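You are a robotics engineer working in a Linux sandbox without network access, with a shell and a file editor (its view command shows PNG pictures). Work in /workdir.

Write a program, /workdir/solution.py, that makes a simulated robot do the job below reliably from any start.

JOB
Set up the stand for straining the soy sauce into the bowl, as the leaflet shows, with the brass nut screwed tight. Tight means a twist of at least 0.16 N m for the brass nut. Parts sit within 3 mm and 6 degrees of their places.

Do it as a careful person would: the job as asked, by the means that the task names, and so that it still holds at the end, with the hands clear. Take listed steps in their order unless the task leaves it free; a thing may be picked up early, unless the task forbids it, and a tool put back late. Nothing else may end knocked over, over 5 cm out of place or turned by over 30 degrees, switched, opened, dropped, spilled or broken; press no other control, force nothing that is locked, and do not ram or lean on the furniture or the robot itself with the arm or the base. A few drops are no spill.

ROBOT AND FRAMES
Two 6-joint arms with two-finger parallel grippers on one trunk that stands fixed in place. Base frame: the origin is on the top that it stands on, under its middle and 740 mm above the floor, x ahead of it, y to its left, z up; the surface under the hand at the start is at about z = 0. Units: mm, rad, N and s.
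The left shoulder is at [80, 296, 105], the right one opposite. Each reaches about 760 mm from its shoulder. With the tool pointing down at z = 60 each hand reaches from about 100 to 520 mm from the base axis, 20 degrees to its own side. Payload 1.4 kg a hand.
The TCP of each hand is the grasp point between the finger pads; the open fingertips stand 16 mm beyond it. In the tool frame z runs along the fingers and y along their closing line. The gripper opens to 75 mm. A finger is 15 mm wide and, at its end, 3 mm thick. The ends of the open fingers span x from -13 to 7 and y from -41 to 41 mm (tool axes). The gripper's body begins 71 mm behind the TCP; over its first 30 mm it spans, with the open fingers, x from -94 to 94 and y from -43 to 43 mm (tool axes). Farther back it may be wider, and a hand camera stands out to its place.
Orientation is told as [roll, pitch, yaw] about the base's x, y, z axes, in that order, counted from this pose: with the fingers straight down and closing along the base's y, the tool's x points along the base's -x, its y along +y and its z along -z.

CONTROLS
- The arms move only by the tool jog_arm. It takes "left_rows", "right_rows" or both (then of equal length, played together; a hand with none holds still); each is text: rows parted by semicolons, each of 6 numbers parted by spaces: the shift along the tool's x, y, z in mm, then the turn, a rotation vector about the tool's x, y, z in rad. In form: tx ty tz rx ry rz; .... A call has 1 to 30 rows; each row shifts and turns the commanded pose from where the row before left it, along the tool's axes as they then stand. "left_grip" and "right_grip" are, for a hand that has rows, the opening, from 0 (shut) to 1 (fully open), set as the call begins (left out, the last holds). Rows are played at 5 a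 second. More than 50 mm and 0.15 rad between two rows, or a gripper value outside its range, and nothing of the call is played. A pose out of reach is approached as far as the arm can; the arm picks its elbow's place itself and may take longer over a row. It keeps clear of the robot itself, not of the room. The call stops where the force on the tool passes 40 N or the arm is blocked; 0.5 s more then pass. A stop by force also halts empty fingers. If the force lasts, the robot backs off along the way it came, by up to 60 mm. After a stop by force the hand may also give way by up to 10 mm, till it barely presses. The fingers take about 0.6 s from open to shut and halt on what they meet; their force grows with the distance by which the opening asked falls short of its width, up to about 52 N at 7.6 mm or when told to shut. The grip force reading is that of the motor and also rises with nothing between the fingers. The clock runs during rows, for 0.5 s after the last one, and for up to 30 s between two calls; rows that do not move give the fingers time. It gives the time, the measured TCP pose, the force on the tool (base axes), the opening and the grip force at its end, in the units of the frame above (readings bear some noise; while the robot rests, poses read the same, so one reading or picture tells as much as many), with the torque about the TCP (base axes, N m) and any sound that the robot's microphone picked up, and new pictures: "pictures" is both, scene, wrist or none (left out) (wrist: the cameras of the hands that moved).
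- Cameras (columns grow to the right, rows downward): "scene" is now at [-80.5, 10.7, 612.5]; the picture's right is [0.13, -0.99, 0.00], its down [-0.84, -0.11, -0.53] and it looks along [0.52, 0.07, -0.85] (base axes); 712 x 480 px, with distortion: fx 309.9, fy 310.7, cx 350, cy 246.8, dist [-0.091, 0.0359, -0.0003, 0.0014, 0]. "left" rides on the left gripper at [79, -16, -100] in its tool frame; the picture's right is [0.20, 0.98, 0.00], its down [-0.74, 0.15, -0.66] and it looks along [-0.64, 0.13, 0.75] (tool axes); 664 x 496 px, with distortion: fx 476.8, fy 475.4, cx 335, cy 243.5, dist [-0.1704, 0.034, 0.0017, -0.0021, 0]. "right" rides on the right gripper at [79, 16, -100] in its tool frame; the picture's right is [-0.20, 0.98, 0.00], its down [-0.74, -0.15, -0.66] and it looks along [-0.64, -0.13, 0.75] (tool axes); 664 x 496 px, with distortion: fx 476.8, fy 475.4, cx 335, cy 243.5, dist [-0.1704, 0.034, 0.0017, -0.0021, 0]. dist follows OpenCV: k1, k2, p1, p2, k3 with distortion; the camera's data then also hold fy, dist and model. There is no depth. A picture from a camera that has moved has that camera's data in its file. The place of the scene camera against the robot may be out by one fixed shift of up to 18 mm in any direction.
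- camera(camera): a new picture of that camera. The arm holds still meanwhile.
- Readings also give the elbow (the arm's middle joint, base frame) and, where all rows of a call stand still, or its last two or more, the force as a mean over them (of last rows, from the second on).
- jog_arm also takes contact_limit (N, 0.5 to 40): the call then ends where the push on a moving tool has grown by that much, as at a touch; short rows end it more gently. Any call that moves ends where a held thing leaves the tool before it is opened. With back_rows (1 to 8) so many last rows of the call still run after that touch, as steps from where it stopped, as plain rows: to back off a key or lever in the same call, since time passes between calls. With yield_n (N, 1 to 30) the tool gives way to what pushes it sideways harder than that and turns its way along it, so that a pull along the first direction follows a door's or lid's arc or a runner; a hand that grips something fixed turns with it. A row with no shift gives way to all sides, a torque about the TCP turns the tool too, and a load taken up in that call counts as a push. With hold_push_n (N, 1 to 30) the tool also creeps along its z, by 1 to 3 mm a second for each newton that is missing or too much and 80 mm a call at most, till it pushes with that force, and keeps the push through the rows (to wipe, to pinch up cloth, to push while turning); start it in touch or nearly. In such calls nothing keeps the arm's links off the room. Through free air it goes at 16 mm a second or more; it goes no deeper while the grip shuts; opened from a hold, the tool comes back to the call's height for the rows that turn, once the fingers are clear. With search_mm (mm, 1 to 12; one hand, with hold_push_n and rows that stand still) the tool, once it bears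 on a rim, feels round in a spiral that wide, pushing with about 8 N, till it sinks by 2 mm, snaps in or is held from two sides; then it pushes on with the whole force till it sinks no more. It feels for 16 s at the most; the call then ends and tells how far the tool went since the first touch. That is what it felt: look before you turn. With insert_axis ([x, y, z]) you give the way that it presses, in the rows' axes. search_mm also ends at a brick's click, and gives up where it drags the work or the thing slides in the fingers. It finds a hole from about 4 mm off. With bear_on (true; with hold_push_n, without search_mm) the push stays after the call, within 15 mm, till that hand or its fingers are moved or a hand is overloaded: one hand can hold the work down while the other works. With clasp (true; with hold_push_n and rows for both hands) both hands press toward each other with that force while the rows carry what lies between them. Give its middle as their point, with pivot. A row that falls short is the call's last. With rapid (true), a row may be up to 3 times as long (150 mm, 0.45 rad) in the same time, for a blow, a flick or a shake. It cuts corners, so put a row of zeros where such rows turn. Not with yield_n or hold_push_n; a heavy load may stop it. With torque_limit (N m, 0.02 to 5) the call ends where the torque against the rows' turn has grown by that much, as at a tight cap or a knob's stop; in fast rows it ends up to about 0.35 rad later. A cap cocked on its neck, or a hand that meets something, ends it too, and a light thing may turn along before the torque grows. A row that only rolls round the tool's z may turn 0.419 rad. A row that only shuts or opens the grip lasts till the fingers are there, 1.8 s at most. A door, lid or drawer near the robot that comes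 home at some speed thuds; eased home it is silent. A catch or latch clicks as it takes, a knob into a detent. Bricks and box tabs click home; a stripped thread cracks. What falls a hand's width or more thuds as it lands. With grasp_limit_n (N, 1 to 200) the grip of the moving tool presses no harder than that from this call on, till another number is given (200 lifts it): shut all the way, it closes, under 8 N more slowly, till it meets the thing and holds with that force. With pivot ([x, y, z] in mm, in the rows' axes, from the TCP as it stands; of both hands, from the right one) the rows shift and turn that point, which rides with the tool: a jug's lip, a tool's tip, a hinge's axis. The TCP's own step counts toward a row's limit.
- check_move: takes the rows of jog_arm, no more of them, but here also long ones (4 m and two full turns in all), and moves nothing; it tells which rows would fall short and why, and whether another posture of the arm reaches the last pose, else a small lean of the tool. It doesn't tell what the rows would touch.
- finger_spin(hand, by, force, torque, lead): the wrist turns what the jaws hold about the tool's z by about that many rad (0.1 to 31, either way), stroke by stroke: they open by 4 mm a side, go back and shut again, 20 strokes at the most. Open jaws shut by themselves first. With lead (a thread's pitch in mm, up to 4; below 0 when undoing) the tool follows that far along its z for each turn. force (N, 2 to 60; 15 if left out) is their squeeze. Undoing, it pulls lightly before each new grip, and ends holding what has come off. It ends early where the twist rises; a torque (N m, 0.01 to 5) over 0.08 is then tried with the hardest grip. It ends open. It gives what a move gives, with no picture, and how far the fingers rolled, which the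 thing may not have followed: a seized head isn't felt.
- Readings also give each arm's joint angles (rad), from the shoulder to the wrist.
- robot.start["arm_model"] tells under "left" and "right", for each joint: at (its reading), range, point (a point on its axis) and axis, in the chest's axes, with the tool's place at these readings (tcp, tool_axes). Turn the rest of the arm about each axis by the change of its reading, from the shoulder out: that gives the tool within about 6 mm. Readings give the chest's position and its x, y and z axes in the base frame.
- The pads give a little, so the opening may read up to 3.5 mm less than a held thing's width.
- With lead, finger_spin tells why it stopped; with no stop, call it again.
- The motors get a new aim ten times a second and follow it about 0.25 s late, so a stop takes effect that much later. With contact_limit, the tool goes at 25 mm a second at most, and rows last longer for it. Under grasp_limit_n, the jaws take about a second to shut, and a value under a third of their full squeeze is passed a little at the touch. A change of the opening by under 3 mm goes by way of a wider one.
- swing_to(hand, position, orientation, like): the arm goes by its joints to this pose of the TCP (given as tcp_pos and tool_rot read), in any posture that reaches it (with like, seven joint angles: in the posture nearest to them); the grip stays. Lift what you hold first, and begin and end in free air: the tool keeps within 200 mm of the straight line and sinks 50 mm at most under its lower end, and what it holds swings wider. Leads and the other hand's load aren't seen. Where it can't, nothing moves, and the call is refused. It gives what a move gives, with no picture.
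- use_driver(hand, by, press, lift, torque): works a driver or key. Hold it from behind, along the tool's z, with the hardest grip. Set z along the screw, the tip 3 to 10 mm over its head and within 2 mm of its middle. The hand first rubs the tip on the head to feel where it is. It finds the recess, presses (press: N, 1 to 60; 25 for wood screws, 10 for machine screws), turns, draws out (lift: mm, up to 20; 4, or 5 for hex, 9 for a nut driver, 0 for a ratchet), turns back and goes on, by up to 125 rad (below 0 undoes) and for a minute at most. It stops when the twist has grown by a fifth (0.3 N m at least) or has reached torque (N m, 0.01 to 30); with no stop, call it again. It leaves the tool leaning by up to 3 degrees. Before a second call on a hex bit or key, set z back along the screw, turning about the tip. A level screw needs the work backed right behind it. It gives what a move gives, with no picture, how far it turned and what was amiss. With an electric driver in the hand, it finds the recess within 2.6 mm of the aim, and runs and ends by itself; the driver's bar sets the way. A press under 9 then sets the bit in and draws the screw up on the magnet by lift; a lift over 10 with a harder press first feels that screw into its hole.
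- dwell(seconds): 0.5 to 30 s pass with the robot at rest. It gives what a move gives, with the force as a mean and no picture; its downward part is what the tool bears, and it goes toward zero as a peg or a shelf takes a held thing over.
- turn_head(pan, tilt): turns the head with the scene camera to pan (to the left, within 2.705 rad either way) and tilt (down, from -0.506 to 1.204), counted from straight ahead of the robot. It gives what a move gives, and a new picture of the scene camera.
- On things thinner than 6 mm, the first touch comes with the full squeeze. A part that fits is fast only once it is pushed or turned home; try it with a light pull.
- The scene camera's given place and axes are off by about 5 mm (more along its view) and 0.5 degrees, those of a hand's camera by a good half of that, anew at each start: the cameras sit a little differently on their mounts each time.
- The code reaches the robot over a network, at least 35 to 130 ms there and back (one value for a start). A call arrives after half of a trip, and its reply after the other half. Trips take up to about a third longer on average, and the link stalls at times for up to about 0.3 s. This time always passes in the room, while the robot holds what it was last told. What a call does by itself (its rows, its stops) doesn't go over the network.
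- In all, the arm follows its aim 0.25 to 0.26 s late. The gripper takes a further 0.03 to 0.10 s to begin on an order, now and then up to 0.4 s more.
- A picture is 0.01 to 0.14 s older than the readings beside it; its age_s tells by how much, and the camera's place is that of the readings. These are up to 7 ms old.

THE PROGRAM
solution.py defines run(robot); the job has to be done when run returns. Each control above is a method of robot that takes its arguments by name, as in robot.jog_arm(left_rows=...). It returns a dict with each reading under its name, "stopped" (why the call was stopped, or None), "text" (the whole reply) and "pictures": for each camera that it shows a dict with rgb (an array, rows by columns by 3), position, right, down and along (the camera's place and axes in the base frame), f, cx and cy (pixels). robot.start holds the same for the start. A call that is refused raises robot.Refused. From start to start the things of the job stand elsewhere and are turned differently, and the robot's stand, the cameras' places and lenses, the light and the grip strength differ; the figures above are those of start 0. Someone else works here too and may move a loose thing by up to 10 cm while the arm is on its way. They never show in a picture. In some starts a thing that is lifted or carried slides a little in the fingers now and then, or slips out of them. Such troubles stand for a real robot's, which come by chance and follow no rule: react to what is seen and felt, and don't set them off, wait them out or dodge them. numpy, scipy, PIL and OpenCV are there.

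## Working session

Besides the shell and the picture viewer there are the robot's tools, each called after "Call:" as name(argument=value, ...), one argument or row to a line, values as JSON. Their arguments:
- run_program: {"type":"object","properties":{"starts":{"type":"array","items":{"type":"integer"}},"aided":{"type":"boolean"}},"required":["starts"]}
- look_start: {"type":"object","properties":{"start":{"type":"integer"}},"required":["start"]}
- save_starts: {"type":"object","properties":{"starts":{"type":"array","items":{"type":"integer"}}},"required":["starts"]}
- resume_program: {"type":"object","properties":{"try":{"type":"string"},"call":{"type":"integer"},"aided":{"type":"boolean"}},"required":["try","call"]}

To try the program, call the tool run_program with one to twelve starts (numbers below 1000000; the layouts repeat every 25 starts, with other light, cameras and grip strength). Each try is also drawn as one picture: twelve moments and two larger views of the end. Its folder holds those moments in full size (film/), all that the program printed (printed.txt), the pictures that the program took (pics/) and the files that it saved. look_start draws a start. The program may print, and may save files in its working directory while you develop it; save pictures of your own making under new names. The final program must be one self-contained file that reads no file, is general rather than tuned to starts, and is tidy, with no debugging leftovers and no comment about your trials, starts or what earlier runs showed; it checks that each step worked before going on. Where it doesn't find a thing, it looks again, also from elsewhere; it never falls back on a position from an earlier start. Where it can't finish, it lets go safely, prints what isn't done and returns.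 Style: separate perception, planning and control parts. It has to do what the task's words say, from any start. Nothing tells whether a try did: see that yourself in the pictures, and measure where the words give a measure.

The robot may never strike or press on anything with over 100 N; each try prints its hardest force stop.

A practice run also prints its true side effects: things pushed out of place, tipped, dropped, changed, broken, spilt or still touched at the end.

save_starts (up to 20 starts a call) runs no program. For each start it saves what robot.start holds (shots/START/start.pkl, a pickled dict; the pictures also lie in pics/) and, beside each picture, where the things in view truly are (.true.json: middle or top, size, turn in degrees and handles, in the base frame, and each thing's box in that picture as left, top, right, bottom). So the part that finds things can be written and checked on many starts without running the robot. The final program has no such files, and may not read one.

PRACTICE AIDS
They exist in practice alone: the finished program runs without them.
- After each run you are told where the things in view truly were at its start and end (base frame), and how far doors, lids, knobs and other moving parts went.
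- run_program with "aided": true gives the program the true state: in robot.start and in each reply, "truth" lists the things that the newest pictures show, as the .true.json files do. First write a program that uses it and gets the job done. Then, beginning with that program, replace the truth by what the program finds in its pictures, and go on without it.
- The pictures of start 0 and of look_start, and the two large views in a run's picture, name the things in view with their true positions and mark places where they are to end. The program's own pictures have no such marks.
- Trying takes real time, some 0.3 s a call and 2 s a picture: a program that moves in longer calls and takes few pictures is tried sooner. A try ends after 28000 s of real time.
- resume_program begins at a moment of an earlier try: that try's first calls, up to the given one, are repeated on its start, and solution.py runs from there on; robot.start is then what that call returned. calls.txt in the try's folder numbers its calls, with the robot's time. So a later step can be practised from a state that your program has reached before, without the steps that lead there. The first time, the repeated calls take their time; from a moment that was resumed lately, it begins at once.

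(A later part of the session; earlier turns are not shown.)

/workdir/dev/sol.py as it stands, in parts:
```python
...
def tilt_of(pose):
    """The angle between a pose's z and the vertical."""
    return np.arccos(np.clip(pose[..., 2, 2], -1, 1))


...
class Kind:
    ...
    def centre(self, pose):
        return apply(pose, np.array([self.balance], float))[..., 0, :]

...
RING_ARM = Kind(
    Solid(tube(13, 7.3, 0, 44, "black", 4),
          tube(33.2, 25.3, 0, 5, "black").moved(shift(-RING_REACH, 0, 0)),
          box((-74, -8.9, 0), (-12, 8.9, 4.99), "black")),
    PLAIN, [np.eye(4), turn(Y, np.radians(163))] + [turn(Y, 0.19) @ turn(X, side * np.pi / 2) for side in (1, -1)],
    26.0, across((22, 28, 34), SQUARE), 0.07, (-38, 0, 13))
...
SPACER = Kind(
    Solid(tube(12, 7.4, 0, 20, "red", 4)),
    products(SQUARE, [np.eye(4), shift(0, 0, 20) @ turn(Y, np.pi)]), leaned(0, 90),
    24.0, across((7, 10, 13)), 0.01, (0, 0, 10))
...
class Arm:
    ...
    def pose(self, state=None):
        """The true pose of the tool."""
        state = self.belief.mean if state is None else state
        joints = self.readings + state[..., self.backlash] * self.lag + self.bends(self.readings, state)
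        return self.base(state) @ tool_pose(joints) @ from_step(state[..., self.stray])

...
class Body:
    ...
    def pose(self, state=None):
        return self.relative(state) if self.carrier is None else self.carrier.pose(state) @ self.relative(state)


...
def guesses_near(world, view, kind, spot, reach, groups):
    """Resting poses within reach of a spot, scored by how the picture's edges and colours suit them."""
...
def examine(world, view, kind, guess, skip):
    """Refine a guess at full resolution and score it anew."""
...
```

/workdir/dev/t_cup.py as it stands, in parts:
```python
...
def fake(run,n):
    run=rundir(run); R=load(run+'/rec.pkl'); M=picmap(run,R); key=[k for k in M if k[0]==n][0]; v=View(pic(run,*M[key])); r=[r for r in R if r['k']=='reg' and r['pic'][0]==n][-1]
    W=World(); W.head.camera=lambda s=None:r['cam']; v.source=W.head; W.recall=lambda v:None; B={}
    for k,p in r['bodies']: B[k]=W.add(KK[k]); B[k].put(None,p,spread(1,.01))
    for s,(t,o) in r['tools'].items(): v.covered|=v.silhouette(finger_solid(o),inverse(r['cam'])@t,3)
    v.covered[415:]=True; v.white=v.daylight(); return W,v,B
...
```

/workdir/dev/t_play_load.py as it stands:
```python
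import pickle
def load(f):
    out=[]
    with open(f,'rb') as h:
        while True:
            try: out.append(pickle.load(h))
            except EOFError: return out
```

```bash
cd /workdir/dev; awk '/===== spacer/{f=1} f' ../runs/025_start102/log.txt | head -95 | cut -c1-250 | tail -75; python3 show.py 025_start102 313 320 322 324
```

```text
[284 620s] SLIP spacer
[284 620s]   reg (284, 'right') [ 0.3 -0.1  0.9  2.7  2.6  1.1] 1.1s base:0.26 green b:0.75 spacer:0.84 upper a:0.82  held [   3.7   -0.3    1.    35.1 -196.    19. ]
[284 620s] hold spacer True tcp [-0.3 -4.6 23.8] z [-0.03, 0.68, -0.73] | off [-198.5   99.1 -117. ] [-28.9 -47.8] yaw -157
[284 620s] SETDOWN [280. -80.   8.] tilt 0.00
[285 628s] travel right 3 [0.51, 0.15, 1.96, 1.02, 0.71, -1.63] short [ -7.9   1.4 -12.1  14.7  -0.8 -14.1]
[286 628s] SLIP bowl
[286 628s]   reg (286, 'right') [-0.4  0.8 -0.1  0.6 -0.3 -4.9] 1.9s base:0.83 green b:0.67 blue bo:1.00 bowl:0.86 spacer:0.62 lower a:0.87 cup:0.77 funnel:0.81  held [   4.3   -0.3    0.1   34.1 -225.2   21.7]
[286 628s] hold spacer True tcp [-0.4 -3.4 23.4] z [-0.03, 0.66, -0.75] | off [-141.7 -156.9 -112. ] [ 26.5 -24. ] yaw 514
[287 631s] glide right [  0.7   0.  -22.8] err [ 0.3 -0.1 -0.  10.1  4.8 -1. ] F [0.6, -1.2, 2.6] 23.4
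[287 631s] trim 0 err [ 0.3 -0.1 -0. ] [10.1  4.8 -1. ] bias [ -3.3   3.8  -7.4   8.4  -1.8 -10.3] f [1.15, 1.07, 0.85, 0.87, 1.26, 1.14]
[288 633s] glide right [-0.3  0.1 -7.5] err [ 0.4  0.   2.3  7.1  7.  -3.2] F [1.9, -1.6, 5.2] 23.4
[290 634s] opening right 42.0 -> 41.3 0.1
[291 636s] glide right [ 17.7 -28.2  37.3] err [-1.   2.2  1.3 10.8 -2.3 -0.7] F [-0.7, 0.9, -3.2] 41.3
[292 636s]   reg (292, 'right') [-0.1  0.4 -0.2  0.7 -1.6 -1.5] 3.6s base:0.76 green b:0.70 blue bo:1.00 bowl:0.79 spacer:0.62 lower a:0.97 upper a:0.81 cup:0.71 
[293 643s] travel left 2 [-0.09, -0.39, 2.65, 0.76, -0.91, -0.53] short [ 14.5 -12.2   1.7 -10.3 -32.2 -17.7]
[293 643s] aim left [194.7  90.9   9.5] dir [0.6, -0.37, -0.71] range 217
[294 643s]   reg (294, 'left') [ 0.1  1.  -0.4 -0.4  2.7 -2.7] 0.8s base:0.84 blue bo:0.77 bowl:0.83 spacer:0.66 basket:0.80 
[294 643s] note nut [194.9  91.1   9.1] tilt 0.01
[294 643s]   reg (294, 'left') [-0.1 -0.  -0.  -0.   0.1 -0. ] 0.1s nut:0.88 
[294 643s] confirm nut 1.48 True
[295 650s] travel right 2 [0.0, -0.6, 1.45, 0.7, 0.0, 0.0] short [ 25.1  -4.   12.   -9.3 -16.6   1.7]
[296 652s] opening left 42.0 -> 42.2 0.1
[297 656s] travel left 3 [-1.01, 0.07, 2.22, 0.06, -0.01, 0.02] short [ 20.6  18.3  -8.8  12.8 -19.6  13.5]
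[298 656s]   reg (298, 'left') [ 0.5  0.2  1.2  3.2 -1.9  2.3] 1.0s blue bo:0.87 spacer:0.52 basket:0.89 cup:0.66 
[299 659s] glide left [ 15.2 -14.6 -25.2] err [ -0.3  -3.1   2.  -12.4   1.8   1.1] F [-3.7, 4.2, 0.6] 42.2
[300 660s] trim 1 err [ 1.  -0.2  0.7] [ 2.9 -7.4  6. ] bias [-1.8  5.2 -2.9  0.5 -0.1 -2.5] f [0.8, 0.83, 1.07, 0.85, 1.23, 1.25]
[301 660s]   reg (301, 'left') [-0.9  0.2 -0.4  3.1 -3.5 -1.1] 1.1s blue bo:0.82 spacer:0.47 basket:0.94 cup:0.75 
[302 662s] glide left [  8.5 -11.7 -13.6] err [-0.9 -1.   0.6 -4.  -1.4  1.6] F [-3.2, 3.5, 0.5] 42.2
[303 663s] trim 1 err [ 0.4 -0.1  0.5] [ 0.5 -7.3  0.9] bias [-0.3  5.2 -2.8  1.5  0.4 -2.8] f [0.84, 0.83, 1.06, 0.84, 1.28, 1.2]
[304 663s]   reg (304, 'left') [-0.2  0.5 -0.   2.5 -1.7  0.2] 1.6s blue bo:0.73 spacer:0.51 basket:0.93 cup:0.75 
[304 663s] trim 0 err [ 0.3 -0.6  0.9] [ 4.1 -7.  -5.1] bias [-0.3  5.2 -2.8  1.5  0.4 -2.8] f [0.84, 0.83, 1.06, 0.84, 1.28, 1.2]
[305 666s] opening left 0.0 -> 23.7 24.5
[306 667s] glide left [ 0.  0. 30.] err [ 1.2  0.5 -0.9  2.2 -3.9  1.7] F [-0.8, 1.2, -3.7] 23.7
[307 667s]   reg (307, 'left') [-0.1 -0.5  0.1  1.9 -1.   0.9] 0.6s blue bo:0.87 spacer:0.70 basket:0.91 cup:0.76  held [ -0.3  -0.2   1.8  26.9 -89.1  25.1]
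[307 667s] hold spacer True tcp [ 0.1  6.6 23.1] z [0.03, -0.64, -0.77] | off [-137.1 -162.4 -110. ] [-103.8  148.9] yaw 543
[308 673s] travel left 3 [-0.66, 0.45, 0.77, 1.4, 0.43, -0.56] short [ 1.3  9.7 -9.5  7.4  1.3  2.3]
[309 673s]   reg (309, 'left') [-1.9  0.3  0.1 -0.2 -0.5 -1. ] 0.7s post:0.71 spacer:0.63  held [ -0.5  -0.1   2.5  12.1 -69.8  16.8]
[309 673s] hold spacer True tcp [ 0.1  7.3 23.5] z [0.01, -0.66, -0.75] | off [ 0.6 -2.  96.5] [8.8 3. ] yaw 1590
[310 675s] opening right 75.0 -> 74.6 0.1
[311 680s] travel right 2 [0.23, 0.13, 1.68, 0.61, 1.24, 0.64] short [-18.3   6.8 -18.6  25.6  15.5  -9.4]
[311 680s] aim right [418.3  78.9 230.2] dir [0.61, 0.75, -0.26] range 270
[312 680s] SLIP spacer
[312 680s]   reg (312, 'right') [-0.   2.3 -0.7 -4.8  2.2  1.1] 1.4s base:0.75 green b:0.75 post:0.66 bowl:0.79 spacer:0.66 gauze d:0.60 lower a:0.78 upper a:0.72 funnel:0.76  held [ -0.9  -0.1   3.  -12.6 134.1   9.8]
[312 680s] hold spacer True tcp [ 0.1  8.2 23.1] z [-0.01, -0.8, -0.61] | off [-3.2 -0.3 95.4] [213.3  -5.2] yaw 1619
[314 689s] travel right 2 [0.45, -0.36, 2.54, -0.58, 0.52, -1.86] short [-3.9 -7.3  5.4  1.3 14.9 -0.1]
[314 689s] aim right [418.3  78.9 230.2] dir [-0.15, 0.98, -0.1] range 275
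[315 689s] SLIP spacer
[315 689s]   reg (315, 'right') [ 1.   0.3  0.  -0.7 -0.6  1.2] 1.1s base:0.82 green b:0.94 post:0.76 spacer:0.54 gauze d:0.81 funnel:0.73  held [ -3.1  -0.1   5.8  -1.7 107.7  20. ]
[315 689s] RELOCATE spacer False [0. 0. 0. 0. 0. 0.]
[315 689s] hold spacer True tcp [ 0.1 11.8 23.1] z [-0.0, -0.78, -0.63] | off [ 1.8  0.5 95.2] [186.4  -5.4] yaw 1606
[315 689s] LINEUP (0, 0)
[316 694s] swoop err [ 0.4  2.2 -1.3] [1.6 3.7 7.7] bias [-0.9  6.5 -5.4  2.  -0.5  2.2] f [0.86, 0.95, 1.11, 0.89, 1.28, 1.18]
[317 694s]   reg (317, 'left') [-1.2  0.4  0.3 -0.6 -0.5  0.2] 0.7s post:0.73 spacer:0.68  held [ -2.6  -0.    7.   -5.2 129.6   9.9]
[318 694s] SLIP spacer
[318 694s]   reg (318, 'right') [ 0.2  0.3  0.1 -0.2 -0.9  0.3] 0.9s base:0.88 green b:0.93 post:0.77 spacer:0.61 gauze d:0.73 funnel:0.73  held [-0.1 -0.   3.1 -3.8 99.2 10.8]
[318 694s] hold spacer True tcp [ 0.   7.7 23.9] z [-0.0, -0.77, -0.63] | off [-2.1  0.5 86.7] [-6.3  3.2] yaw 1587
[319 698s] swoop err [0.8 1.1 0.8] [ 0.4 -3.5  3.8] bias [-1.8  6.8 -4.9  2.6 -2.5  2.1] f [0.87, 0.95, 1.11, 0.89, 1.27, 1.18]
[320 698s] SLIP spacer
[320 698s]   reg (320, 'left') [-0.2 -0.1 -0.1  0.  -0.3  0.9] 1.1s post:0.73 spacer:0.52  held [ -2.4   0.    5.9 -13.7  37.8   7.6]
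[320 698s]   reg (320, 'left') [-0.  0. -0. -0.  0.  0.] 0.2s spacer:0.64  held [-0.5  0.   0.6  0.2  7.3 -0.2]
[320 698s] RELOCATE spacer True [  0.    1.5  -3.3 304.7  -0.2   0.6]
[321 698s]   reg (321, 'right') [-0.   0.1  0.1  0.1 -0.2 -0.3] 0.9s base:0.86 green b:0.90 post:0.81 spacer:0.27 gauze d:0.78 funnel:0.72  held [-0.5  0.   0.6  0.2  7.3 -0.2]
[321 698s] RELOCATE spacer False [0. 0. 0. 0. 0. 0.]
[321 698s] hold spacer True tcp [ 0.1 17.5 23.3] z [-0.01, -0.9, -0.43] | off [ 5.3  0.5 81.8] [236.8  -1.7] yaw 1585
[322 705s] swoop err [-0.   1.4 -0.4] [-8.3 -1.6  0.7] bias [-3.4  9.7 -9.1  6.3 -0.1  4.1] f [0.87, 0.95, 1.1, 0.88, 1.28, 1.17]
[323 705s]   reg (323, 'left') [-0.8 -0.2 -0.2 -0.  -0.8  0.7] 0.5s post:0.65 spacer:0.80  held [-0.7  0.   0.9  0.1 21.5  1.4]
[324 705s]   reg (324, 'right') [-0.1  0.1  0.   0.2 -0.  -0.2] 0.9s base:0.85 green b:0.89 post:0.83 spacer:0.22 gauze d:0.79 funnel:0.77  held [-0.7  0.   0.9  0.1 21.5  1.4]
[324 705s]   reg (324, 'right') [-0. -0. -0. -0. -0.  0.] 0.1s spacer:0.61  held [ 0.   0.  -0.   0.1 -2.7  0.1]
[324 705s] RELOCATE spacer True [  -0.     3.6    2.2 -254.5    2.6   -1.4]
[324 705s] hold spacer True tcp [-0.   8.5 23.9] z [-0.01, -0.78, -0.63] | off [-2.7 -0.1 85.7] [-240.4    8.1] yaw 1569
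[325 711s] swoop err [ 0.6  1.2 -1.1] [ 1.2 -2.4  1.3] bias [ -3.6  10.6 -13.9  11.1  -1.7   2.8] f [0.87, 0.94, 1.09, 0.87, 1.27, 1.18]
[326 711s] SLIP spacer
[326 711s]   reg (326, 'left') [-0.9  0.5  0.3 -0.3 -0.4  0.5] 1.4s post:0.66 spacer:0.51  held [ -1.9   0.    2.8  -1.6 -47.9   0.2]
[326 711s]   reg (326, 'left') [-0.  0. -0. -0.  0.  0.] 0.1s spacer:0.71  held [-0.4  0.   0.6  2.   6.2  0.8]
[326 711s] RELOCATE spacer True [ -0.    1.3  -2.8 260.5   1.6  -2.6]Traceback (most recent call last):
  File "/workdir/dev/show.py", line 15, in <module>
    key=[k for k in M if k[0]==n][0]; v=View(pic(run,*M[key])); rr=[r for r in R if r['k']=='reg' and r['pic'][0]==n]; sc=2 if zoom else 1
        ~~~~~~~~~~~~~~~~~~~~~~~~~^^^
IndexError: list index out of range
```

```bash
cd /workdir/dev; cat zoom.py; python3 show.py 025_start102 304 309 312 318 320 323
```

```text
# python3 zoom.py run x0 y0 w h scale n1 n2 ... : raw and overlay crops
from show import *
run=rundir(sys.argv[1]); R=load(run+'/rec.pkl'); M=picmap(run,R); x0,y0,w,h,sc=map(int,sys.argv[2:7]); ims=[]
for n in map(int,sys.argv[7:]):
    key=[k for k in M if k[0]==n][0]; v=View(pic(run,*M[key])); rr=[r for r in R if r['k']=='reg' and r['pic'][0]==n]
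    raw=cv2.resize(v.rgb[...,::-1],None,fx=sc,fy=sc,interpolation=cv2.INTER_CUBIC); raw=(255*(raw/255.)**.6).astype(np.uint8)
    ov=overlay(v,rr[-1]['cam'],[(KK[k].solid,p) for k,p in rr[-1]['bodies']],sc)
    for im in (raw,ov):
        im=im[y0*sc:(y0+h)*sc,x0*sc:(x0+w)*sc].copy(); cv2.putText(im,str(key),(5,20),0,.6,(0,255,255),2); ims.append(im)
mont(ims,'/workdir/view/m1.png',2,1)
```

View /workdir/view/m1.png

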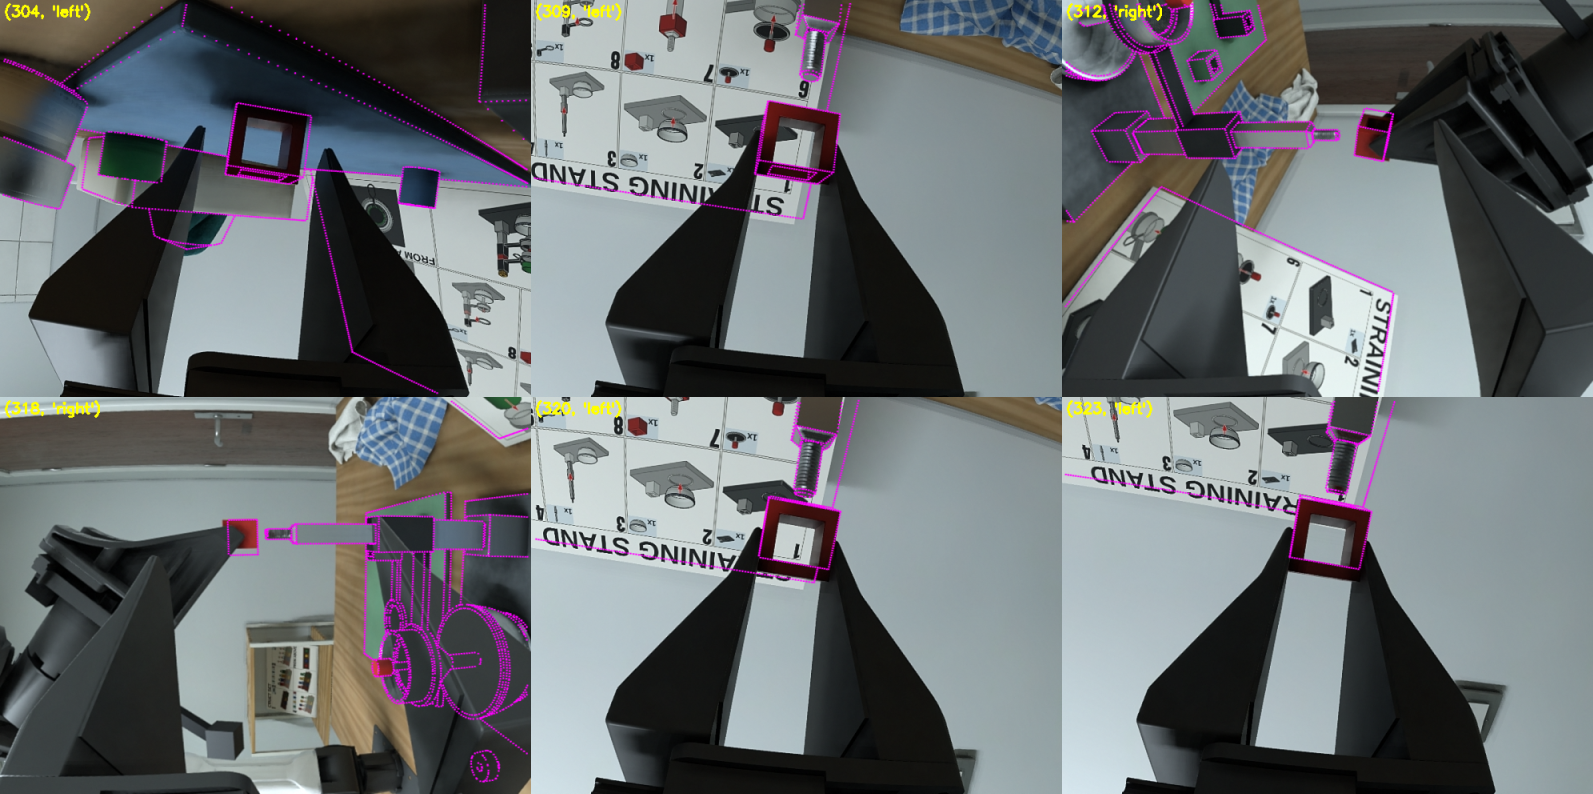

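```bash
cd /workdir/dev; grep -E "confirm|note spacer" ../runs/025_start102/log.txt | head -30; cat > t_sp.py <<'E'
from t_cup import *
import re,glob,time
def per_group(W,v,kind,spot,skip):
    out=[]
    G=guesses_near(W,v,kind,spot,25.,None)
    sizes=[len(g) for g in kind.resting_poses]
    by={}
    for g in G: by.setdefault(round(float(g.pose[2,2]),1) if kind is not RING_ARM else (round(float(g.pose[2,2]),1),round(float(g.pose[2,1]))),[]).append(g)
    for k,gs in by.items():
        gs=sorted(gs,key=lambda g:-g.score)[:2]; ss=[examine(W,v,kind,g,skip) for g in gs]
        out.append(f'{k}: guess {gs[0].score:.2f} -> {max(s.score for s in ss):.2f}')
    return ' | '.join(out)
if __name__=='__main__':
  for f in sorted(glob.glob('../runs/02[45]_*/log.txt')):
    run=f.split('/')[-2]
    for l in open(f):
        m=re.match(r'\[(\d+) .*confirm spacer (\S+) True',l)
        if m:
            n=int(m.group(1)); W,v,B=fake(run,n); t=time.time()
            print(run,n,m.group(2),per_group(W,v,SPACER,SPACER.centre(B['spacer'].pose())[:2],[B['spacer']]),f'{time.time()-t:.1f}s')
  for n in (298,301,304):
    W,v,B=fake('025_start102',n); print(n,per_group(W,v,SPACER,SPACER.centre(B['spacer'].pose())[:2],[B['spacer']]))
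E
python3 t_sp.py
```

```text
[15 21s] note spacer [217.9 181.    9.7] tilt 0.17
[27 71s] confirm basket 1.21 True
[29 75s] confirm bowl 0.75 False
[31 81s] confirm bowl 0.84 True
[33 87s] confirm cup 0.72 False
[35 114s] confirm cup 0.62 False
[37 143s] confirm cup 0.44 False
[37 143s] confirm gauze disc 1.20 True
[37 143s] confirm funnel 0.78 True
[39 169s] confirm nut 1.46 True
[39 169s] note spacer [216.9 179.   19. ] tilt 0.06
[39 169s] confirm spacer 0.97 True
[41 174s] confirm post 0.87 True
[43 182s] confirm upper arm 1.38 True
[43 182s] confirm lower arm 1.35 True
[51 209s] confirm cup 1.18 True
[269 595s] note spacer [217.8 173.2  11.2] tilt 0.06
[269 595s] confirm spacer 0.93 True
[294 643s] confirm nut 1.48 True
024_start101 38 1.43 1.0: guess 1.46 -> 1.43 | 0.0: guess 1.09 -> 0.94 1.9s
024_start107 37 1.43 1.0: guess 1.63 -> 1.41 | 0.0: guess 1.20 -> 0.91 0.8s
024_start108 36 1.35 1.0: guess 1.24 -> 1.35 | 0.0: guess 0.94 -> 0.97 1.6s
024_start109 36 1.39 1.0: guess 1.49 -> 1.37 | 0.0: guess 1.09 -> 0.98 1.7s
024_start112 35 1.36 1.0: guess 1.01 -> 1.35 | 0.0: guess 0.79 -> 1.00 1.7s
024_start124 39 1.09 1.0: guess 1.09 -> 0.94 | 0.0: guess 1.25 -> 1.11 0.9s
025_start102 39 0.97 1.0: guess 0.95 -> 0.92 | 0.0: guess 1.65 -> 1.50 1.5s
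025_start102 269 0.93 1.0: guess 1.20 -> 0.98 | 0.0: guess 1.55 -> 1.35 1.1s
025_start103 37 1.35 1.0: guess 1.46 -> 1.35 | 0.0: guess 1.13 -> 1.04 1.5s
025_start104 43 1.25 1.0: guess 0.88 -> 1.12 | 0.0: guess 0.87 -> 0.79 1.4s
025_start106 33 1.41 1.0: guess 1.67 -> 1.43 | 0.0: guess 1.16 -> 1.03 1.3s
025_start114 35 1.36 1.0: guess 1.26 -> 1.33 | 0.0: guess 1.09 -> 0.93 1.0s
025_start118 36 1.41 1.0: guess 1.46 -> 1.40 | 0.0: guess 1.14 -> 1.07 1.6s
025_start149 40 1.04 1.0: guess 1.02 -> 0.85 | 0.0: guess 1.21 -> 1.07 0.9s
298 1.0: guess 1.13 -> 1.01 | 0.0: guess 1.16 -> 1.17
301 1.0: guess 0.87 -> 0.84 | 0.0: guess 1.21 -> 1.23
304 1.0: guess 1.09 -> 1.11 | 0.0: guess 1.16 -> 1.29
```

```bash
cd /workdir/dev; cat > t_sp2.py <<'E'
from t_sp import *
for f in sorted(glob.glob('../runs/02[45]_*/log.txt')):
    run=f.split('/')[-2]
    for l in open(f):
        m=re.match(r'\[(\d+) .*confirm (.*) ([\d.-]+) (True|False)',l)
        if m and m.group(2) not in('spacer',):
            n=int(m.group(1)); k=m.group(2)
            try: W,v,B=fake(run,n)
            except IndexError: continue
            t=time.time()
            print(run[-3:],n,k,m.group(3),m.group(4),f'[tilt {tilt_of(B[k].pose()):.1f}]',re.sub(r'guess ','',per_group(W,v,KK[k],KK[k].centre(B[k].pose())[:2],[B[k]])),f'{time.time()-t:.1f}s',flush=True)
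E
timeout 570 python3 t_sp2.py > /tmp/sp2.txt; sort -k3,3 -s /tmp/sp2.txt | cut -c1-170
```

```text
101 32 basket 1.26 True [tilt 0.0] 1.0: 1.40 -> 1.27 | 0.0: 0.74 -> 0.59 | -1.0: 1.17 -> 1.00 1.2s
107 29 basket 0.95 True [tilt 0.2] 1.0: 0.85 -> 0.98 | 0.0: 0.95 -> 0.71 | -1.0: 0.78 -> 0.93 1.0s
108 28 basket 1.29 True [tilt 0.0] 1.0: 1.51 -> 1.27 | 0.0: 0.83 -> 0.57 | -1.0: 1.43 -> 1.06 1.2s
109 28 basket 1.33 True [tilt 0.0] 1.0: 1.54 -> 1.30 | 0.0: 0.86 -> 0.69 | -1.0: 1.31 -> 1.04 1.6s
112 29 basket 1.16 True [tilt 0.0] 1.0: 1.36 -> 1.20 | 0.0: 0.74 -> 0.60 | -1.0: 1.24 -> 0.98 1.3s
124 33 basket 1.31 True [tilt 0.0] 1.0: 1.51 -> 1.28 | 0.0: 0.69 -> 0.55 | -1.0: 1.33 -> 0.96 1.5s
102 27 basket 1.21 True [tilt 0.0] 1.0: 1.62 -> 1.32 | 0.0: 0.84 -> 0.63 | -1.0: 1.38 -> 1.03 1.2s
103 27 basket 1.18 True [tilt 0.2] 1.0: 1.10 -> 1.12 | 0.0: 0.74 -> 0.53 | -1.0: 1.02 -> 0.88 1.8s
104 29 basket 1.19 True [tilt 0.0] 1.0: 1.38 -> 1.18 | 0.0: 0.82 -> 0.59 | -1.0: 1.28 -> 0.93 1.4s
106 29 basket 1.33 True [tilt 0.0] 1.0: 1.58 -> 1.34 | 0.0: 1.06 -> 0.77 | -1.0: 1.45 -> 1.16 1.5s
114 29 basket 1.28 True [tilt 0.0] 1.0: 1.62 -> 1.34 | 0.0: 0.85 -> 0.66 | -1.0: 1.40 -> 0.99 1.4s
118 28 basket 1.34 True [tilt 0.0] 1.0: 1.52 -> 1.30 | 0.0: 0.95 -> 0.76 | -1.0: 1.38 -> 1.12 1.4s
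149 34 basket 1.30 True [tilt 0.0] 1.0: 1.49 -> 1.22 | 0.0: 0.71 -> 0.56 | -1.0: 1.33 -> 0.96 1.7s
101 30 bowl 1.01 True [tilt 0.1] 1.0: 1.59 -> 0.99 | -1.0: 1.05 -> 0.64 0.8s
101 54 bowl 1.05 True [tilt 0.0] 1.0: 1.57 -> 1.05 | -1.0: 0.89 -> 0.68 0.8s
107 31 bowl 1.15 True [tilt 0.0] 1.0: 1.65 -> 1.15 | -1.0: 1.13 -> 0.78 0.7s
108 30 bowl 0.78 True [tilt 0.0] 1.0: 1.60 -> 1.14 | -1.0: 1.20 -> 0.70 1.1s
109 30 bowl 1.11 True [tilt 0.0] 1.0: 1.61 -> 1.10 | -1.0: 1.23 -> 0.72 1.0s
112 27 bowl 1.17 True [tilt 0.0] 1.0: 1.49 -> 1.14 | -1.0: 0.83 -> 0.84 0.6s
124 27 bowl 1.10 True [tilt 0.0] 1.0: 1.65 -> 1.15 | -1.0: 1.18 -> 0.76 1.0s
102 29 bowl 0.75 False [tilt 0.0] 1.0: 1.52 -> 1.08 | -1.0: 1.16 -> 0.74 0.8s
102 31 bowl 0.84 True [tilt 0.0] 1.0: 1.65 -> 1.21 | -1.0: 1.15 -> 0.80 0.7s
103 29 bowl 1.12 True [tilt 0.0] 1.0: 1.65 -> 1.14 | -1.0: 1.17 -> 0.69 0.9s
104 27 bowl 0.78 True [tilt 0.0] 1.0: 1.54 -> 1.12 | -1.0: 1.14 -> 0.76 0.9s
106 29 bowl 1.22 True [tilt 0.0] 1.0: 1.52 -> 1.20 | -1.0: 0.98 -> 0.69 0.9s
114 27 bowl 1.09 True [tilt 0.0] 1.0: 1.57 -> 1.09 | -1.0: 1.20 -> 0.70 1.0s
118 30 bowl 1.02 True [tilt 0.0] 1.0: 1.51 -> 1.04 | -1.0: 1.15 -> 0.61 0.9s
149 28 bowl 0.78 True [tilt 0.0] 1.0: 1.68 -> 1.14 | -1.0: 1.17 -> 0.73 1.1s
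101 34 cup 0.94 True [tilt 0.2] 1.0: 1.35 -> 1.00 | -1.0: 1.19 -> 0.65 | 0.2: 0.89 -> 0.48 2.2s
101 592 cup 1.05 True [tilt 0.2] 1.0: 1.28 -> 0.91 | -1.0: 1.24 -> 0.57 | 0.2: 0.64 -> 0.39 2.3s
101 605 cup 0.96 True [tilt 0.2] 1.0: 0.94 -> 0.92 | -1.0: 0.83 -> 0.50 | 0.2: 0.79 -> 0.52 1.9s
107 33 cup 1.10 True [tilt 0.0] 1.0: 1.10 -> 0.89 | -1.0: 0.92 -> 0.51 | 0.2: 0.70 -> 0.38 1.8s
108 28 cup 0.96 True [tilt 0.0] 1.0: 1.12 -> 0.93 | -1.0: 0.77 -> 0.42 | 0.2: 0.69 -> 0.33 2.0s
109 32 cup 1.14 True [tilt 0.0] 1.0: 1.45 -> 1.13 | -1.0: 1.23 -> 0.67 | 0.2: 0.95 -> 0.57 2.4s
109 125 cup 1.08 True [tilt 0.0] 1.0: 1.17 -> 0.90 | -1.0: 1.01 -> 0.55 | 0.2: 0.66 -> 0.35 2.0s
112 31 cup 1.00 True [tilt 0.0] 1.0: 1.15 -> 0.86 | -1.0: 0.92 -> 0.42 | 0.2: 0.62 -> 0.32 2.9s
112 241 cup 1.03 True [tilt 0.0] 1.0: 1.01 -> 1.00 | -1.0: 0.84 -> 0.69 | 0.2: 0.70 -> 0.39 1.7s
112 1118 cup 0.88 True [tilt 0.0] 1.0: 1.35 -> 1.14 | -1.0: 1.14 -> 0.70 | 0.2: 0.82 -> 0.45 2.8s
124 29 cup 0.92 True [tilt 0.0] 1.0: 1.54 -> 1.19 | -1.0: 1.26 -> 0.80 | 0.2: 0.87 -> 0.49 2.9s
102 33 cup 0.72 False [tilt 0.2] 1.0: 1.09 -> 0.69 | -1.0: 1.02 -> 0.49 | 0.2: 0.65 -> 0.48 2.2s
102 35 cup 0.62 False [tilt 1.2] 1.0: 0.56 -> 0.42 | -1.0: 0.58 -> 0.40 | 0.2: 0.70 -> 0.63 2.1s
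102 37 cup 0.44 False [tilt 1.5] 1.0: 0.58 -> 0.43 | -1.0: 0.54 -> 0.32 | 0.2: 0.60 -> 0.37 2.2s
102 51 cup 1.18 True [tilt 0.2] 1.0: 0.97 -> 0.94 | -1.0: 0.82 -> 0.37 | 0.2: 0.71 -> 0.40 2.0s
103 31 cup 0.99 True [tilt 0.0] 1.0: 1.29 -> 0.95 | -1.0: 1.03 -> 0.45 | 0.2: 0.72 -> 0.42 2.5s
103 262 cup 0.99 True [tilt 0.0] 1.0: 1.29 -> 0.95 | -1.0: 1.05 -> 0.60 | 0.2: 0.76 -> 0.53 2.6s
104 31 cup 0.51 False [tilt 0.3] 1.0: 0.65 -> 0.48 | -1.0: 0.58 -> 0.34 | 0.2: 0.77 -> 0.50 2.6s
104 33 cup 0.77 True [tilt 1.4] 1.0: 0.34 -> 0.33 | -1.0: 0.37 -> 0.23 | 0.2: 0.80 -> 0.59 2.9s
104 54 cup 0.50 False [tilt 0.3] 1.0: 0.64 -> 0.34 | -1.0: 0.61 -> 0.18 | 0.2: 0.76 -> 0.51 3.3s
104 56 cup 0.33 False [tilt 1.2] 1.0: 0.51 -> 0.39 | -1.0: 0.41 -> 0.28 | 0.2: 0.43 -> 0.30 1.9s
104 58 cup 0.60 False [tilt 1.6] 1.0: 0.65 -> 0.48 | -1.0: 0.65 -> 0.46 | 0.2: 0.85 -> 0.60 2.0s
104 60 cup 0.82 True [tilt 0.0] 1.0: 1.10 -> 0.96 | -1.0: 0.98 -> 0.66 | 0.2: 0.76 -> 0.58 2.5s
106 31 cup 1.19 True [tilt 0.0] 1.0: 1.08 -> 0.90 | -1.0: 0.98 -> 0.53 | 0.2: 0.68 -> 0.53 2.9s
106 581 cup 1.21 True [tilt 0.0] 1.0: 1.05 -> 0.91 | -1.0: 0.91 -> 0.47 | 0.2: 0.68 -> 0.46 2.1s
114 31 cup 1.15 True [tilt 0.0] 1.0: 1.12 -> 0.88 | -1.0: 0.90 -> 0.43 | 0.2: 0.95 -> 0.64 2.7s
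118 28 cup 1.05 True [tilt 0.0] 1.0: 1.24 -> 1.03 | -1.0: 0.95 -> 0.50 | 0.2: 0.73 -> 0.56 2.0s
149 28 cup 0.80 True [tilt 0.0] 1.0: 1.53 -> 1.14 | -1.0: 1.26 -> 0.61 | 0.2: 1.07 -> 0.71 2.5s
149 81 cup 0.76 True [tilt 0.0] 1.0: 1.27 -> 0.85 | -1.0: 1.11 -> 0.48 | 0.2: 0.70 -> 0.36 2.8s
149 624 cup 0.83 True [tilt 0.0] 1.0: 1.40 -> 1.04 | -1.0: 1.13 -> 0.67 | 0.2: 0.84 -> 0.46 2.6s
101 36 funnel 1.08 True [tilt 0.0] 1.0: 1.53 -> 1.08 | 0.4: 0.90 -> 0.66 | -1.0: 1.13 -> 0.64 1.1s
107 29 funnel 0.98 True [tilt 1.2] 1.0: 0.47 -> 0.44 | 0.4: 1.12 -> 1.05 | -1.0: 0.49 -> 0.28 1.2s
108 32 funnel 0.81 True [tilt 0.0] 1.0: 1.36 -> 1.07 | 0.4: 0.74 -> 0.57 | -1.0: 0.98 -> 0.60 1.7s
109 34 funnel 1.11 True [tilt 0.0] 1.0: 1.49 -> 1.13 | 0.4: 0.88 -> 0.70 | -1.0: 1.10 -> 0.62 1.4s
112 33 funnel 1.08 True [tilt 0.0] 1.0: 1.47 -> 1.07 | 0.4: 0.86 -> 0.61 | -1.0: 1.04 -> 0.64 1.7s
124 31 funnel 1.13 True [tilt 0.0] 1.0: 1.47 -> 1.14 | 0.4: 0.93 -> 0.66 | -1.0: 1.00 -> 0.62 1.1s
102 37 funnel 0.78 True [tilt 0.0] 1.0: 0.82 -> 0.81 | 0.4: 0.46 -> 0.28 | -1.0: 0.42 -> 0.32 1.2s
103 33 funnel 0.95 True [tilt 0.0] 1.0: 1.44 -> 0.95 | 0.4: 0.79 -> 0.53 | -1.0: 1.00 -> 0.54 1.4s
104 35 funnel 0.41 False [tilt 2.9] 1.0: 0.54 -> 0.33 | 0.4: 0.82 -> 0.30 | -1.0: 0.83 -> 0.19 1.3s
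104 37 funnel 0.28 False [tilt 0.3] 1.0: 0.52 -> 0.25 | 0.4: 0.54 -> -0.02 | -1.0: 0.21 -> 0.06 1.4s
104 39 funnel 0.46 False [tilt 1.1] 1.0: 0.38 -> 0.26 | 0.4: 0.63 -> 0.46 | -1.0: 0.48 -> 0.38 1.8s
104 54 funnel 0.88 True [tilt 0.0] 1.0: 0.99 -> 0.77 | 0.4: 0.61 -> 0.32 | -1.0: 0.61 -> -0.04 1.3s
106 27 funnel 1.12 True [tilt 0.0] 1.0: 1.42 -> 1.14 | 0.4: 1.15 -> 0.85 | -1.0: 0.93 -> 0.63 1.7s
114 33 funnel 0.83 True [tilt 0.0] 1.0: 1.20 -> 0.85 | 0.4: 0.55 -> 0.25 | -1.0: 0.79 -> 0.37 1.7s
118 34 funnel 1.07 True [tilt 0.0] 1.0: 1.12 -> 0.91 | 0.4: 0.52 -> 0.53 | -1.0: 0.29 -> 0.22 1.4s
149 30 funnel 0.74 False [tilt 0.0] 1.0: 1.41 -> 1.12 | 0.4: 0.86 -> 0.60 | -1.0: 1.00 -> 0.54 1.7s
149 32 funnel 0.81 True [tilt 0.0] 1.0: 1.49 -> 1.10 | 0.4: 0.97 -> 0.69 | -1.0: 1.18 -> 0.66 1.7s
101 28 gauze disc 1.30 True [tilt 0.0] 1.0: 1.50 -> 1.31 | -0.6: 0.78 -> 0.56 1.3s
107 35 gauze disc 0.43 False [tilt 0.0] 1.0: 0.31 -> 0.25 | -0.6: 0.56 -> 0.43 1.5s
107 37 gauze disc 0.33 False [tilt 0.0] 1.0: 0.29 -> 0.25 | -0.6: 0.54 -> 0.36 1.4s
107 39 gauze disc 1.24 True [tilt 0.0] 1.0: 1.47 -> 1.18 | -0.6: 1.15 -> 0.78 1.3s
108 32 gauze disc 1.14 True [tilt 0.0] 1.0: 1.56 -> 1.28 | -0.6: 0.98 -> 0.82 1.6s
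109 32 gauze disc 1.35 True [tilt 0.0] 1.0: 1.55 -> 1.35 | -0.6: 0.73 -> 0.68 1.8s
112 27 gauze disc 1.18 True [tilt 0.2] 1.0: 0.97 -> 1.18 | -0.6: 0.51 -> 0.38 1.4s
124 29 gauze disc 1.23 True [tilt 0.0] 1.0: 1.50 -> 1.28 | -0.6: 0.95 -> 0.71 1.5s
102 37 gauze disc 1.20 True [tilt 0.0] 1.0: 1.36 -> 1.23 | -0.6: 0.80 -> 0.68 1.5s
103 35 gauze disc 1.30 True [tilt 0.0] 1.0: 1.38 -> 1.18 | -0.6: 0.66 -> 0.48 1.8s
104 31 gauze disc 1.04 False [tilt 0.0] 1.0: 1.09 -> 0.00 | -0.6: 0.57 -> 0.09 1.0s
104 35 gauze disc 1.15 False [tilt 0.0] 1.0: 1.23 -> 0.00 | -0.6: 0.65 -> -0.23 1.2s
104 41 gauze disc 1.17 True [tilt 0.0] 1.0: 1.29 -> 1.13 | -0.6: 0.59 -> 0.47 1.4s
104 98 gauze disc 1.13 True [tilt 0.0] 1.0: 1.42 -> 1.12 | -0.6: 0.72 -> 0.45 1.7s
106 29 gauze disc 1.32 True [tilt 0.0] 1.0: 1.64 -> 1.30 | -0.6: 1.42 -> 0.95 1.9s
114 33 gauze disc 1.32 True [tilt 0.0] 1.0: 1.65 -> 1.33 | -0.6: 1.07 -> 0.81 1.8s
118 34 gauze disc 1.29 True [tilt 0.0] 1.0: 1.60 -> 1.25 | -0.6: 1.12 -> 0.74 1.8s
149 32 gauze disc 1.14 True [tilt 0.0] 1.0: 1.61 -> 1.31 | -0.6: 1.52 -> 1.10 1.8s
101 44 lower arm 1.33 True [tilt 0.0] (1.0, 0): 1.70 -> 1.33 | (-1.0, 0): 0.64 -> 0.32 | (0.0, 1): 0.73 -> 0.48 | (0.0, -1): 0.68 -> 0.38 2.0s
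107 45 lower arm 1.31 True [tilt 0.0] (1.0, 0): 1.57 -> 1.31 | (-1.0, 0): 0.44 -> 0.28 | (0.0, 1): 1.07 -> 0.41 | (0.0, -1): 1.05 -> 0.50 1.8s
108 38 lower arm 1.11 True [tilt 0.0] (1.0, 0): 1.49 -> 1.24 | (-1.0, 0): 0.55 -> 0.34 | (0.0, 1): 0.81 -> 0.41 | (0.0, -1): 0.91 -> 0.47 2.4s
109 40 lower arm 1.26 True [tilt 0.0] (1.0, 0): 1.67 -> 1.29 | (-1.0, 0): 0.76 -> 0.37 | (0.0, 1): 0.68 -> 0.55 | (0.0, -1): 0.79 -> 0.63 2.7s
112 39 lower arm 1.21 True [tilt 0.0] (1.0, 0): 1.65 -> 1.21 | (-1.0, 0): 0.76 -> 0.38 | (0.0, 1): 0.62 -> 0.42 | (0.0, -1): 0.76 -> 0.66 2.2s
124 39 lower arm 1.27 True [tilt 0.1] (1.0, 0): 1.29 -> 1.25 | (-1.0, 0): 0.75 -> 0.55 | (0.0, 1): 0.66 -> 0.45 | (0.0, -1): 0.90 -> 0.69 1.3s
102 43 lower arm 1.35 True [tilt 0.0] (1.0, 0): 1.37 -> 1.38 | (-1.0, 0): 0.56 -> 0.43 | (0.0, 1): 0.66 -> 0.34 | (0.0, -1): 0.84 -> 0.44 2.1s
103 43 lower arm 0.96 True [tilt 0.2] (1.0, 0): 1.34 -> 1.00 | (-1.0, 0): 0.88 -> 0.35 | (0.0, 1): 0.81 -> 0.30 | (0.0, -1): 1.02 -> 0.45 2.4s
104 47 lower arm 1.00 True [tilt 0.0] (1.0, 0): 1.60 -> 1.14 | (-1.0, 0): 0.56 -> 0.33 | (0.0, 1): 0.57 -> 0.48 | (0.0, -1): 0.67 -> 0.51 2.1s
106 37 lower arm 1.16 True [tilt 0.0] (1.0, 0): 1.34 -> 1.17 | (-1.0, 0): 0.58 -> 0.31 | (0.0, 1): 0.84 -> 0.43 | (0.0, -1): 0.79 -> 0.43 3.2s
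114 37 lower arm 1.36 True [tilt 0.0] (1.0, 0): 1.38 -> 1.37 | (-1.0, 0): 0.91 -> 0.57 | (0.0, 1): 0.89 -> 0.40 | (0.0, -1): 0.70 -> 0.58 1.8s
118 42 lower arm 1.27 True [tilt 0.1] (1.0, 0): 1.49 -> 1.27 | (-1.0, 0): 0.75 -> 0.30 | (0.0, 1): 0.87 -> 0.65 | (0.0, -1): 0.87 -> 0.38 3.0s
149 40 lower arm 1.23 True [tilt 0.1] (1.0, 0): 1.26 -> 1.21 | (-1.0, 0): 0.70 -> 0.51 | (0.0, 1): 0.61 -> 0.49 | (0.0, -1): 0.88 -> 0.62 1.8s
101 40 nut 1.16 True [tilt 0.7] 1.0: 0.90 -> 0.82 | 0.8: 1.27 -> 1.18 | 0.0: 0.99 -> 0.94 | -1.0: 0.90 -> 0.69 1.8s
107 41 nut 1.14 True [tilt 0.8] 1.0: 0.78 -> 0.79 | 0.8: 1.10 -> 1.22 | 0.0: 0.90 -> 0.85 | -1.0: 0.60 -> 0.62 2.5s
107 420 nut 1.18 True [tilt 0.8] 1.0: 0.81 -> 0.76 | 0.8: 1.09 -> 1.22 | 0.0: 0.94 -> 0.87 | -1.0: 0.64 -> 0.56 2.0s
108 34 nut 1.36 True [tilt 0.0] 1.0: 1.67 -> 1.44 | 0.8: 1.56 -> 1.17 | 0.0: 1.10 -> 0.93 | -1.0: 1.18 -> 0.94 1.6s
109 36 nut 1.38 True [tilt 0.1] 1.0: 1.76 -> 1.46 | 0.8: 1.22 -> 0.90 | 0.0: 1.01 -> 0.98 | -1.0: 1.09 -> 0.88 3.1s
109 80 nut 1.39 True [tilt 0.1] 1.0: 1.68 -> 1.40 | 0.8: 1.17 -> 1.01 | 0.0: 0.98 -> 0.80 | -1.0: 1.05 -> 0.88 2.5s
112 39 nut 1.32 True [tilt 0.1] 1.0: 1.58 -> 1.31 | 0.8: 1.23 -> 0.98 | 0.0: 1.06 -> 0.85 | -1.0: 1.14 -> 0.95 1.6s
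124 35 nut 1.12 True [tilt 1.6] 1.0: 0.61 -> 0.62 | 0.8: 0.77 -> 0.68 | 0.0: 1.09 -> 1.05 | -1.0: 0.57 -> 0.58 3.3s
124 400 nut 1.16 True [tilt 0.1] 1.0: 1.51 -> 1.16 | 0.8: 1.25 -> 1.05 | 0.0: 1.05 -> 0.94 | -1.0: 0.96 -> 0.76 2.0s
102 39 nut 1.46 True [tilt 0.0] 1.0: 1.68 -> 1.44 | 0.8: 1.17 -> 0.98 | 0.0: 0.99 -> 0.87 | -1.0: 1.05 -> 0.85 2.5s
102 294 nut 1.48 True [tilt 0.0] 1.0: 1.63 -> 1.44 | 0.8: 1.25 -> 0.92 | 0.0: 1.01 -> 0.88 | -1.0: 1.07 -> 0.87 2.5s
103 39 nut 1.39 True [tilt 0.0] 1.0: 1.64 -> 1.40 | 0.8: 1.19 -> 0.95 | 0.0: 0.97 -> 0.92 | -1.0: 1.07 -> 0.86 2.3s
104 35 nut 1.32 True [tilt 0.0] 1.0: 1.47 -> 1.29 | 0.8: 1.22 -> 1.03 | 0.0: 1.10 -> 0.91 | -1.0: 1.10 -> 0.93 1.6s
106 39 nut 1.41 True [tilt 0.0] 1.0: 1.65 -> 1.41 | 0.8: 1.13 -> 0.95 | 0.0: 0.98 -> 0.86 | -1.0: 1.06 -> 0.92 3.1s
114 39 nut 1.43 True [tilt 0.0] 1.0: 1.67 -> 1.38 | 0.8: 1.17 -> 0.90 | 0.0: 1.03 -> 0.87 | -1.0: 1.02 -> 0.94 2.4s
118 32 nut 1.40 True [tilt 0.0] 1.0: 1.68 -> 1.39 | 0.8: 1.20 -> 1.00 | 0.0: 1.00 -> 0.87 | -1.0: 1.05 -> 0.89 3.2s
149 36 nut 1.03 True [tilt 1.5] 1.0: 0.58 -> 0.58 | 0.8: 0.76 -> 0.66 | 0.0: 1.05 -> 0.98 | -1.0: 0.57 -> 0.53 3.0s
149 394 nut 1.21 True [tilt 0.0] 1.0: 1.52 -> 1.26 | 0.8: 1.29 -> 1.03 | 0.0: 1.00 -> 0.98 | -1.0: 0.99 -> 0.80 2.8s
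101 42 post 0.97 True [tilt 0.0] 1.0: 0.67 -> 0.94 | 0.0: 0.43 -> 0.43 1.0s
107 43 post 0.88 True [tilt 0.0] 1.0: 0.73 -> 0.92 | 0.0: 0.41 -> 0.29 0.7s
107 105 post 0.96 True [tilt 0.0] 1.0: 0.90 -> 0.98 | 0.0: 0.40 -> 0.31 0.8s
108 34 post 0.89 True [tilt 0.1] 1.0: 0.80 -> 0.85 | 0.0: 0.41 -> 0.23 1.1s
109 38 post 0.79 True [tilt 0.0] 1.0: 0.72 -> 0.76 | 0.0: 0.40 -> 0.34 1.1s
112 37 post 0.88 True [tilt 0.0] 1.0: 0.77 -> 0.91 | 0.0: 0.39 -> 0.23 1.1s
124 37 post 0.92 True [tilt 0.0] 1.0: 0.68 -> 0.95 | 0.0: 0.37 -> 0.23 0.9s
102 41 post 0.87 True [tilt 0.0] 1.0: 0.80 -> 0.89 | 0.0: 0.43 -> 0.33 0.9s
103 41 post 0.87 True [tilt 0.0] 1.0: 0.76 -> 0.84 | 0.0: 0.42 -> 0.34 1.1s
104 43 post 0.49 False [tilt 0.0] 1.0: 0.80 -> 0.80 | 0.0: 0.54 -> 0.13 0.8s
104 45 post 0.95 True [tilt 0.0] 1.0: 0.80 -> 0.91 | 0.0: 0.38 -> 0.21 0.8s
106 35 post 0.88 True [tilt 0.0] 1.0: 0.90 -> 0.87 | 0.0: 0.37 -> 0.24 1.1s
114 37 post 0.91 True [tilt 0.0] 1.0: 0.89 -> 0.83 | 0.0: 0.44 -> 0.25 1.1s
118 38 post 0.86 True [tilt 0.0] 1.0: 0.74 -> 0.80 | 0.0: 0.46 -> 0.27 1.1s
149 38 post 0.90 True [tilt 0.0] 1.0: 0.71 -> 0.89 | 0.0: 0.32 -> 0.35 1.3s
101 44 upper arm 1.17 True [tilt 0.0] (1.0, 0): 1.14 -> 1.14 | (-1.0, 0): 0.61 -> 0.35 | (0.0, 1): 0.69 -> 0.26 | (0.0, -1): 0.72 -> 0.50 1.7s
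107 47 upper arm 1.11 True [tilt 0.0] (1.0, 0): 1.46 -> 1.15 | (-1.0, 0): 0.90 -> 0.34 | (0.0, 1): 0.81 -> 0.33 | (0.0, -1): 0.91 -> 0.41 2.2s
107 369 upper arm 1.30 True [tilt 0.0] (1.0, 0): 1.60 -> 1.30 | (-1.0, 0): 0.47 -> 0.31 | (0.0, 1): 0.82 -> 0.38 | (0.0, -1): 0.72 -> 0.60 1.8s
108 34 upper arm 1.17 True [tilt 0.0] (1.0, 0): 1.59 -> 1.36 | (-1.0, 0): 0.64 -> 0.52 | (0.0, 1): 0.76 -> 0.48 | (0.0, -1): 0.73 -> 0.46 1.9s
109 40 upper arm 1.32 True [tilt 0.0] (1.0, 0): 1.61 -> 1.31 | (-1.0, 0): 0.71 -> 0.55 | (0.0, 1): 0.75 -> 0.47 | (0.0, -1): 0.69 -> 0.41 2.1s
112 41 upper arm 1.26 True [tilt 0.0] (1.0, 0): 1.21 -> 1.21 | (-1.0, 0): 0.50 -> 0.24 | (0.0, 1): 0.60 -> 0.38 | (0.0, -1): 0.72 -> 0.40 2.0s
124 39 upper arm 1.30 True [tilt 0.0] (1.0, 0): 1.72 -> 1.29 | (-1.0, 0): 0.76 -> 0.42 | (0.0, 1): 0.67 -> 0.50 | (0.0, -1): 0.75 -> 0.73 2.0s
102 43 upper arm 1.38 True [tilt 0.0] (1.0, 0): 1.56 -> 1.39 | (-1.0, 0): 0.50 -> 0.35 | (0.0, 1): 0.80 -> 0.52 | (0.0, -1): 0.70 -> 0.46 2.1s
103 39 upper arm 1.20 True [tilt 0.0] (1.0, 0): 1.30 -> 1.22 | (-1.0, 0): 1.09 -> 0.65 | (0.0, 1): 0.85 -> 0.46 | (0.0, -1): 0.72 -> 0.60 2.1s
104 37 upper arm 1.19 True [tilt 0.0] (1.0, 0): 1.29 -> 1.21 | (-1.0, 0): 0.75 -> 0.34 | (0.0, 1): 0.67 -> 0.16 | (0.0, -1): 0.59 -> 0.33 3.1s
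106 33 upper arm 0.90 True [tilt 0.1] (1.0, 0): 0.95 -> 0.91 | (-1.0, 0): 0.66 -> 0.37 | (0.0, 1): 0.61 -> 0.50 | (0.0, -1): 0.48 -> 0.29 3.0s
106 294 upper arm 0.81 True [tilt 0.0] (1.0, 0): 1.13 -> 0.78 | (-1.0, 0): 0.50 -> 0.37 | (0.0, 1): 0.47 -> 0.29 | (0.0, -1): 0.39 -> 0.23 2.8s
106 300 upper arm 0.68 False [tilt 0.0] (1.0, 0): 0.91 -> 0.67 | (-1.0, 0): 0.51 -> 0.33 | (0.0, 1): 0.44 -> 0.23 | (0.0, -1): 0.32 -> 0.31 2.5s
106 302 upper arm 1.20 True [tilt 0.0] (1.0, 0): 1.46 -> 1.22 | (-1.0, 0): 0.53 -> 0.36 | (0.0, 1): 0.72 -> 0.60 | (0.0, -1): 0.61 -> 0.25 2.3s
114 35 upper arm 0.96 True [tilt 0.2] (1.0, 0): 1.29 -> 0.99 | (-1.0, 0): 0.59 -> 0.34 | (0.0, 1): 0.56 -> 0.46 | (0.0, -1): 0.57 -> 0.32 2.9s
118 40 upper arm 1.28 True [tilt 0.0] (1.0, 0): 1.49 -> 1.28 | (-1.0, 0): 0.80 -> 0.40 | (0.0, 1): 0.99 -> 0.41 | (0.0, -1): 0.81 -> 0.42 3.2s
149 40 upper arm 1.17 True [tilt 0.0] (1.0, 0): 1.66 -> 1.21 | (-1.0, 0): 0.78 -> 0.38 | (0.0, 1): 0.71 -> 0.34 | (0.0, -1): 0.78 -> 0.62 2.9s
```

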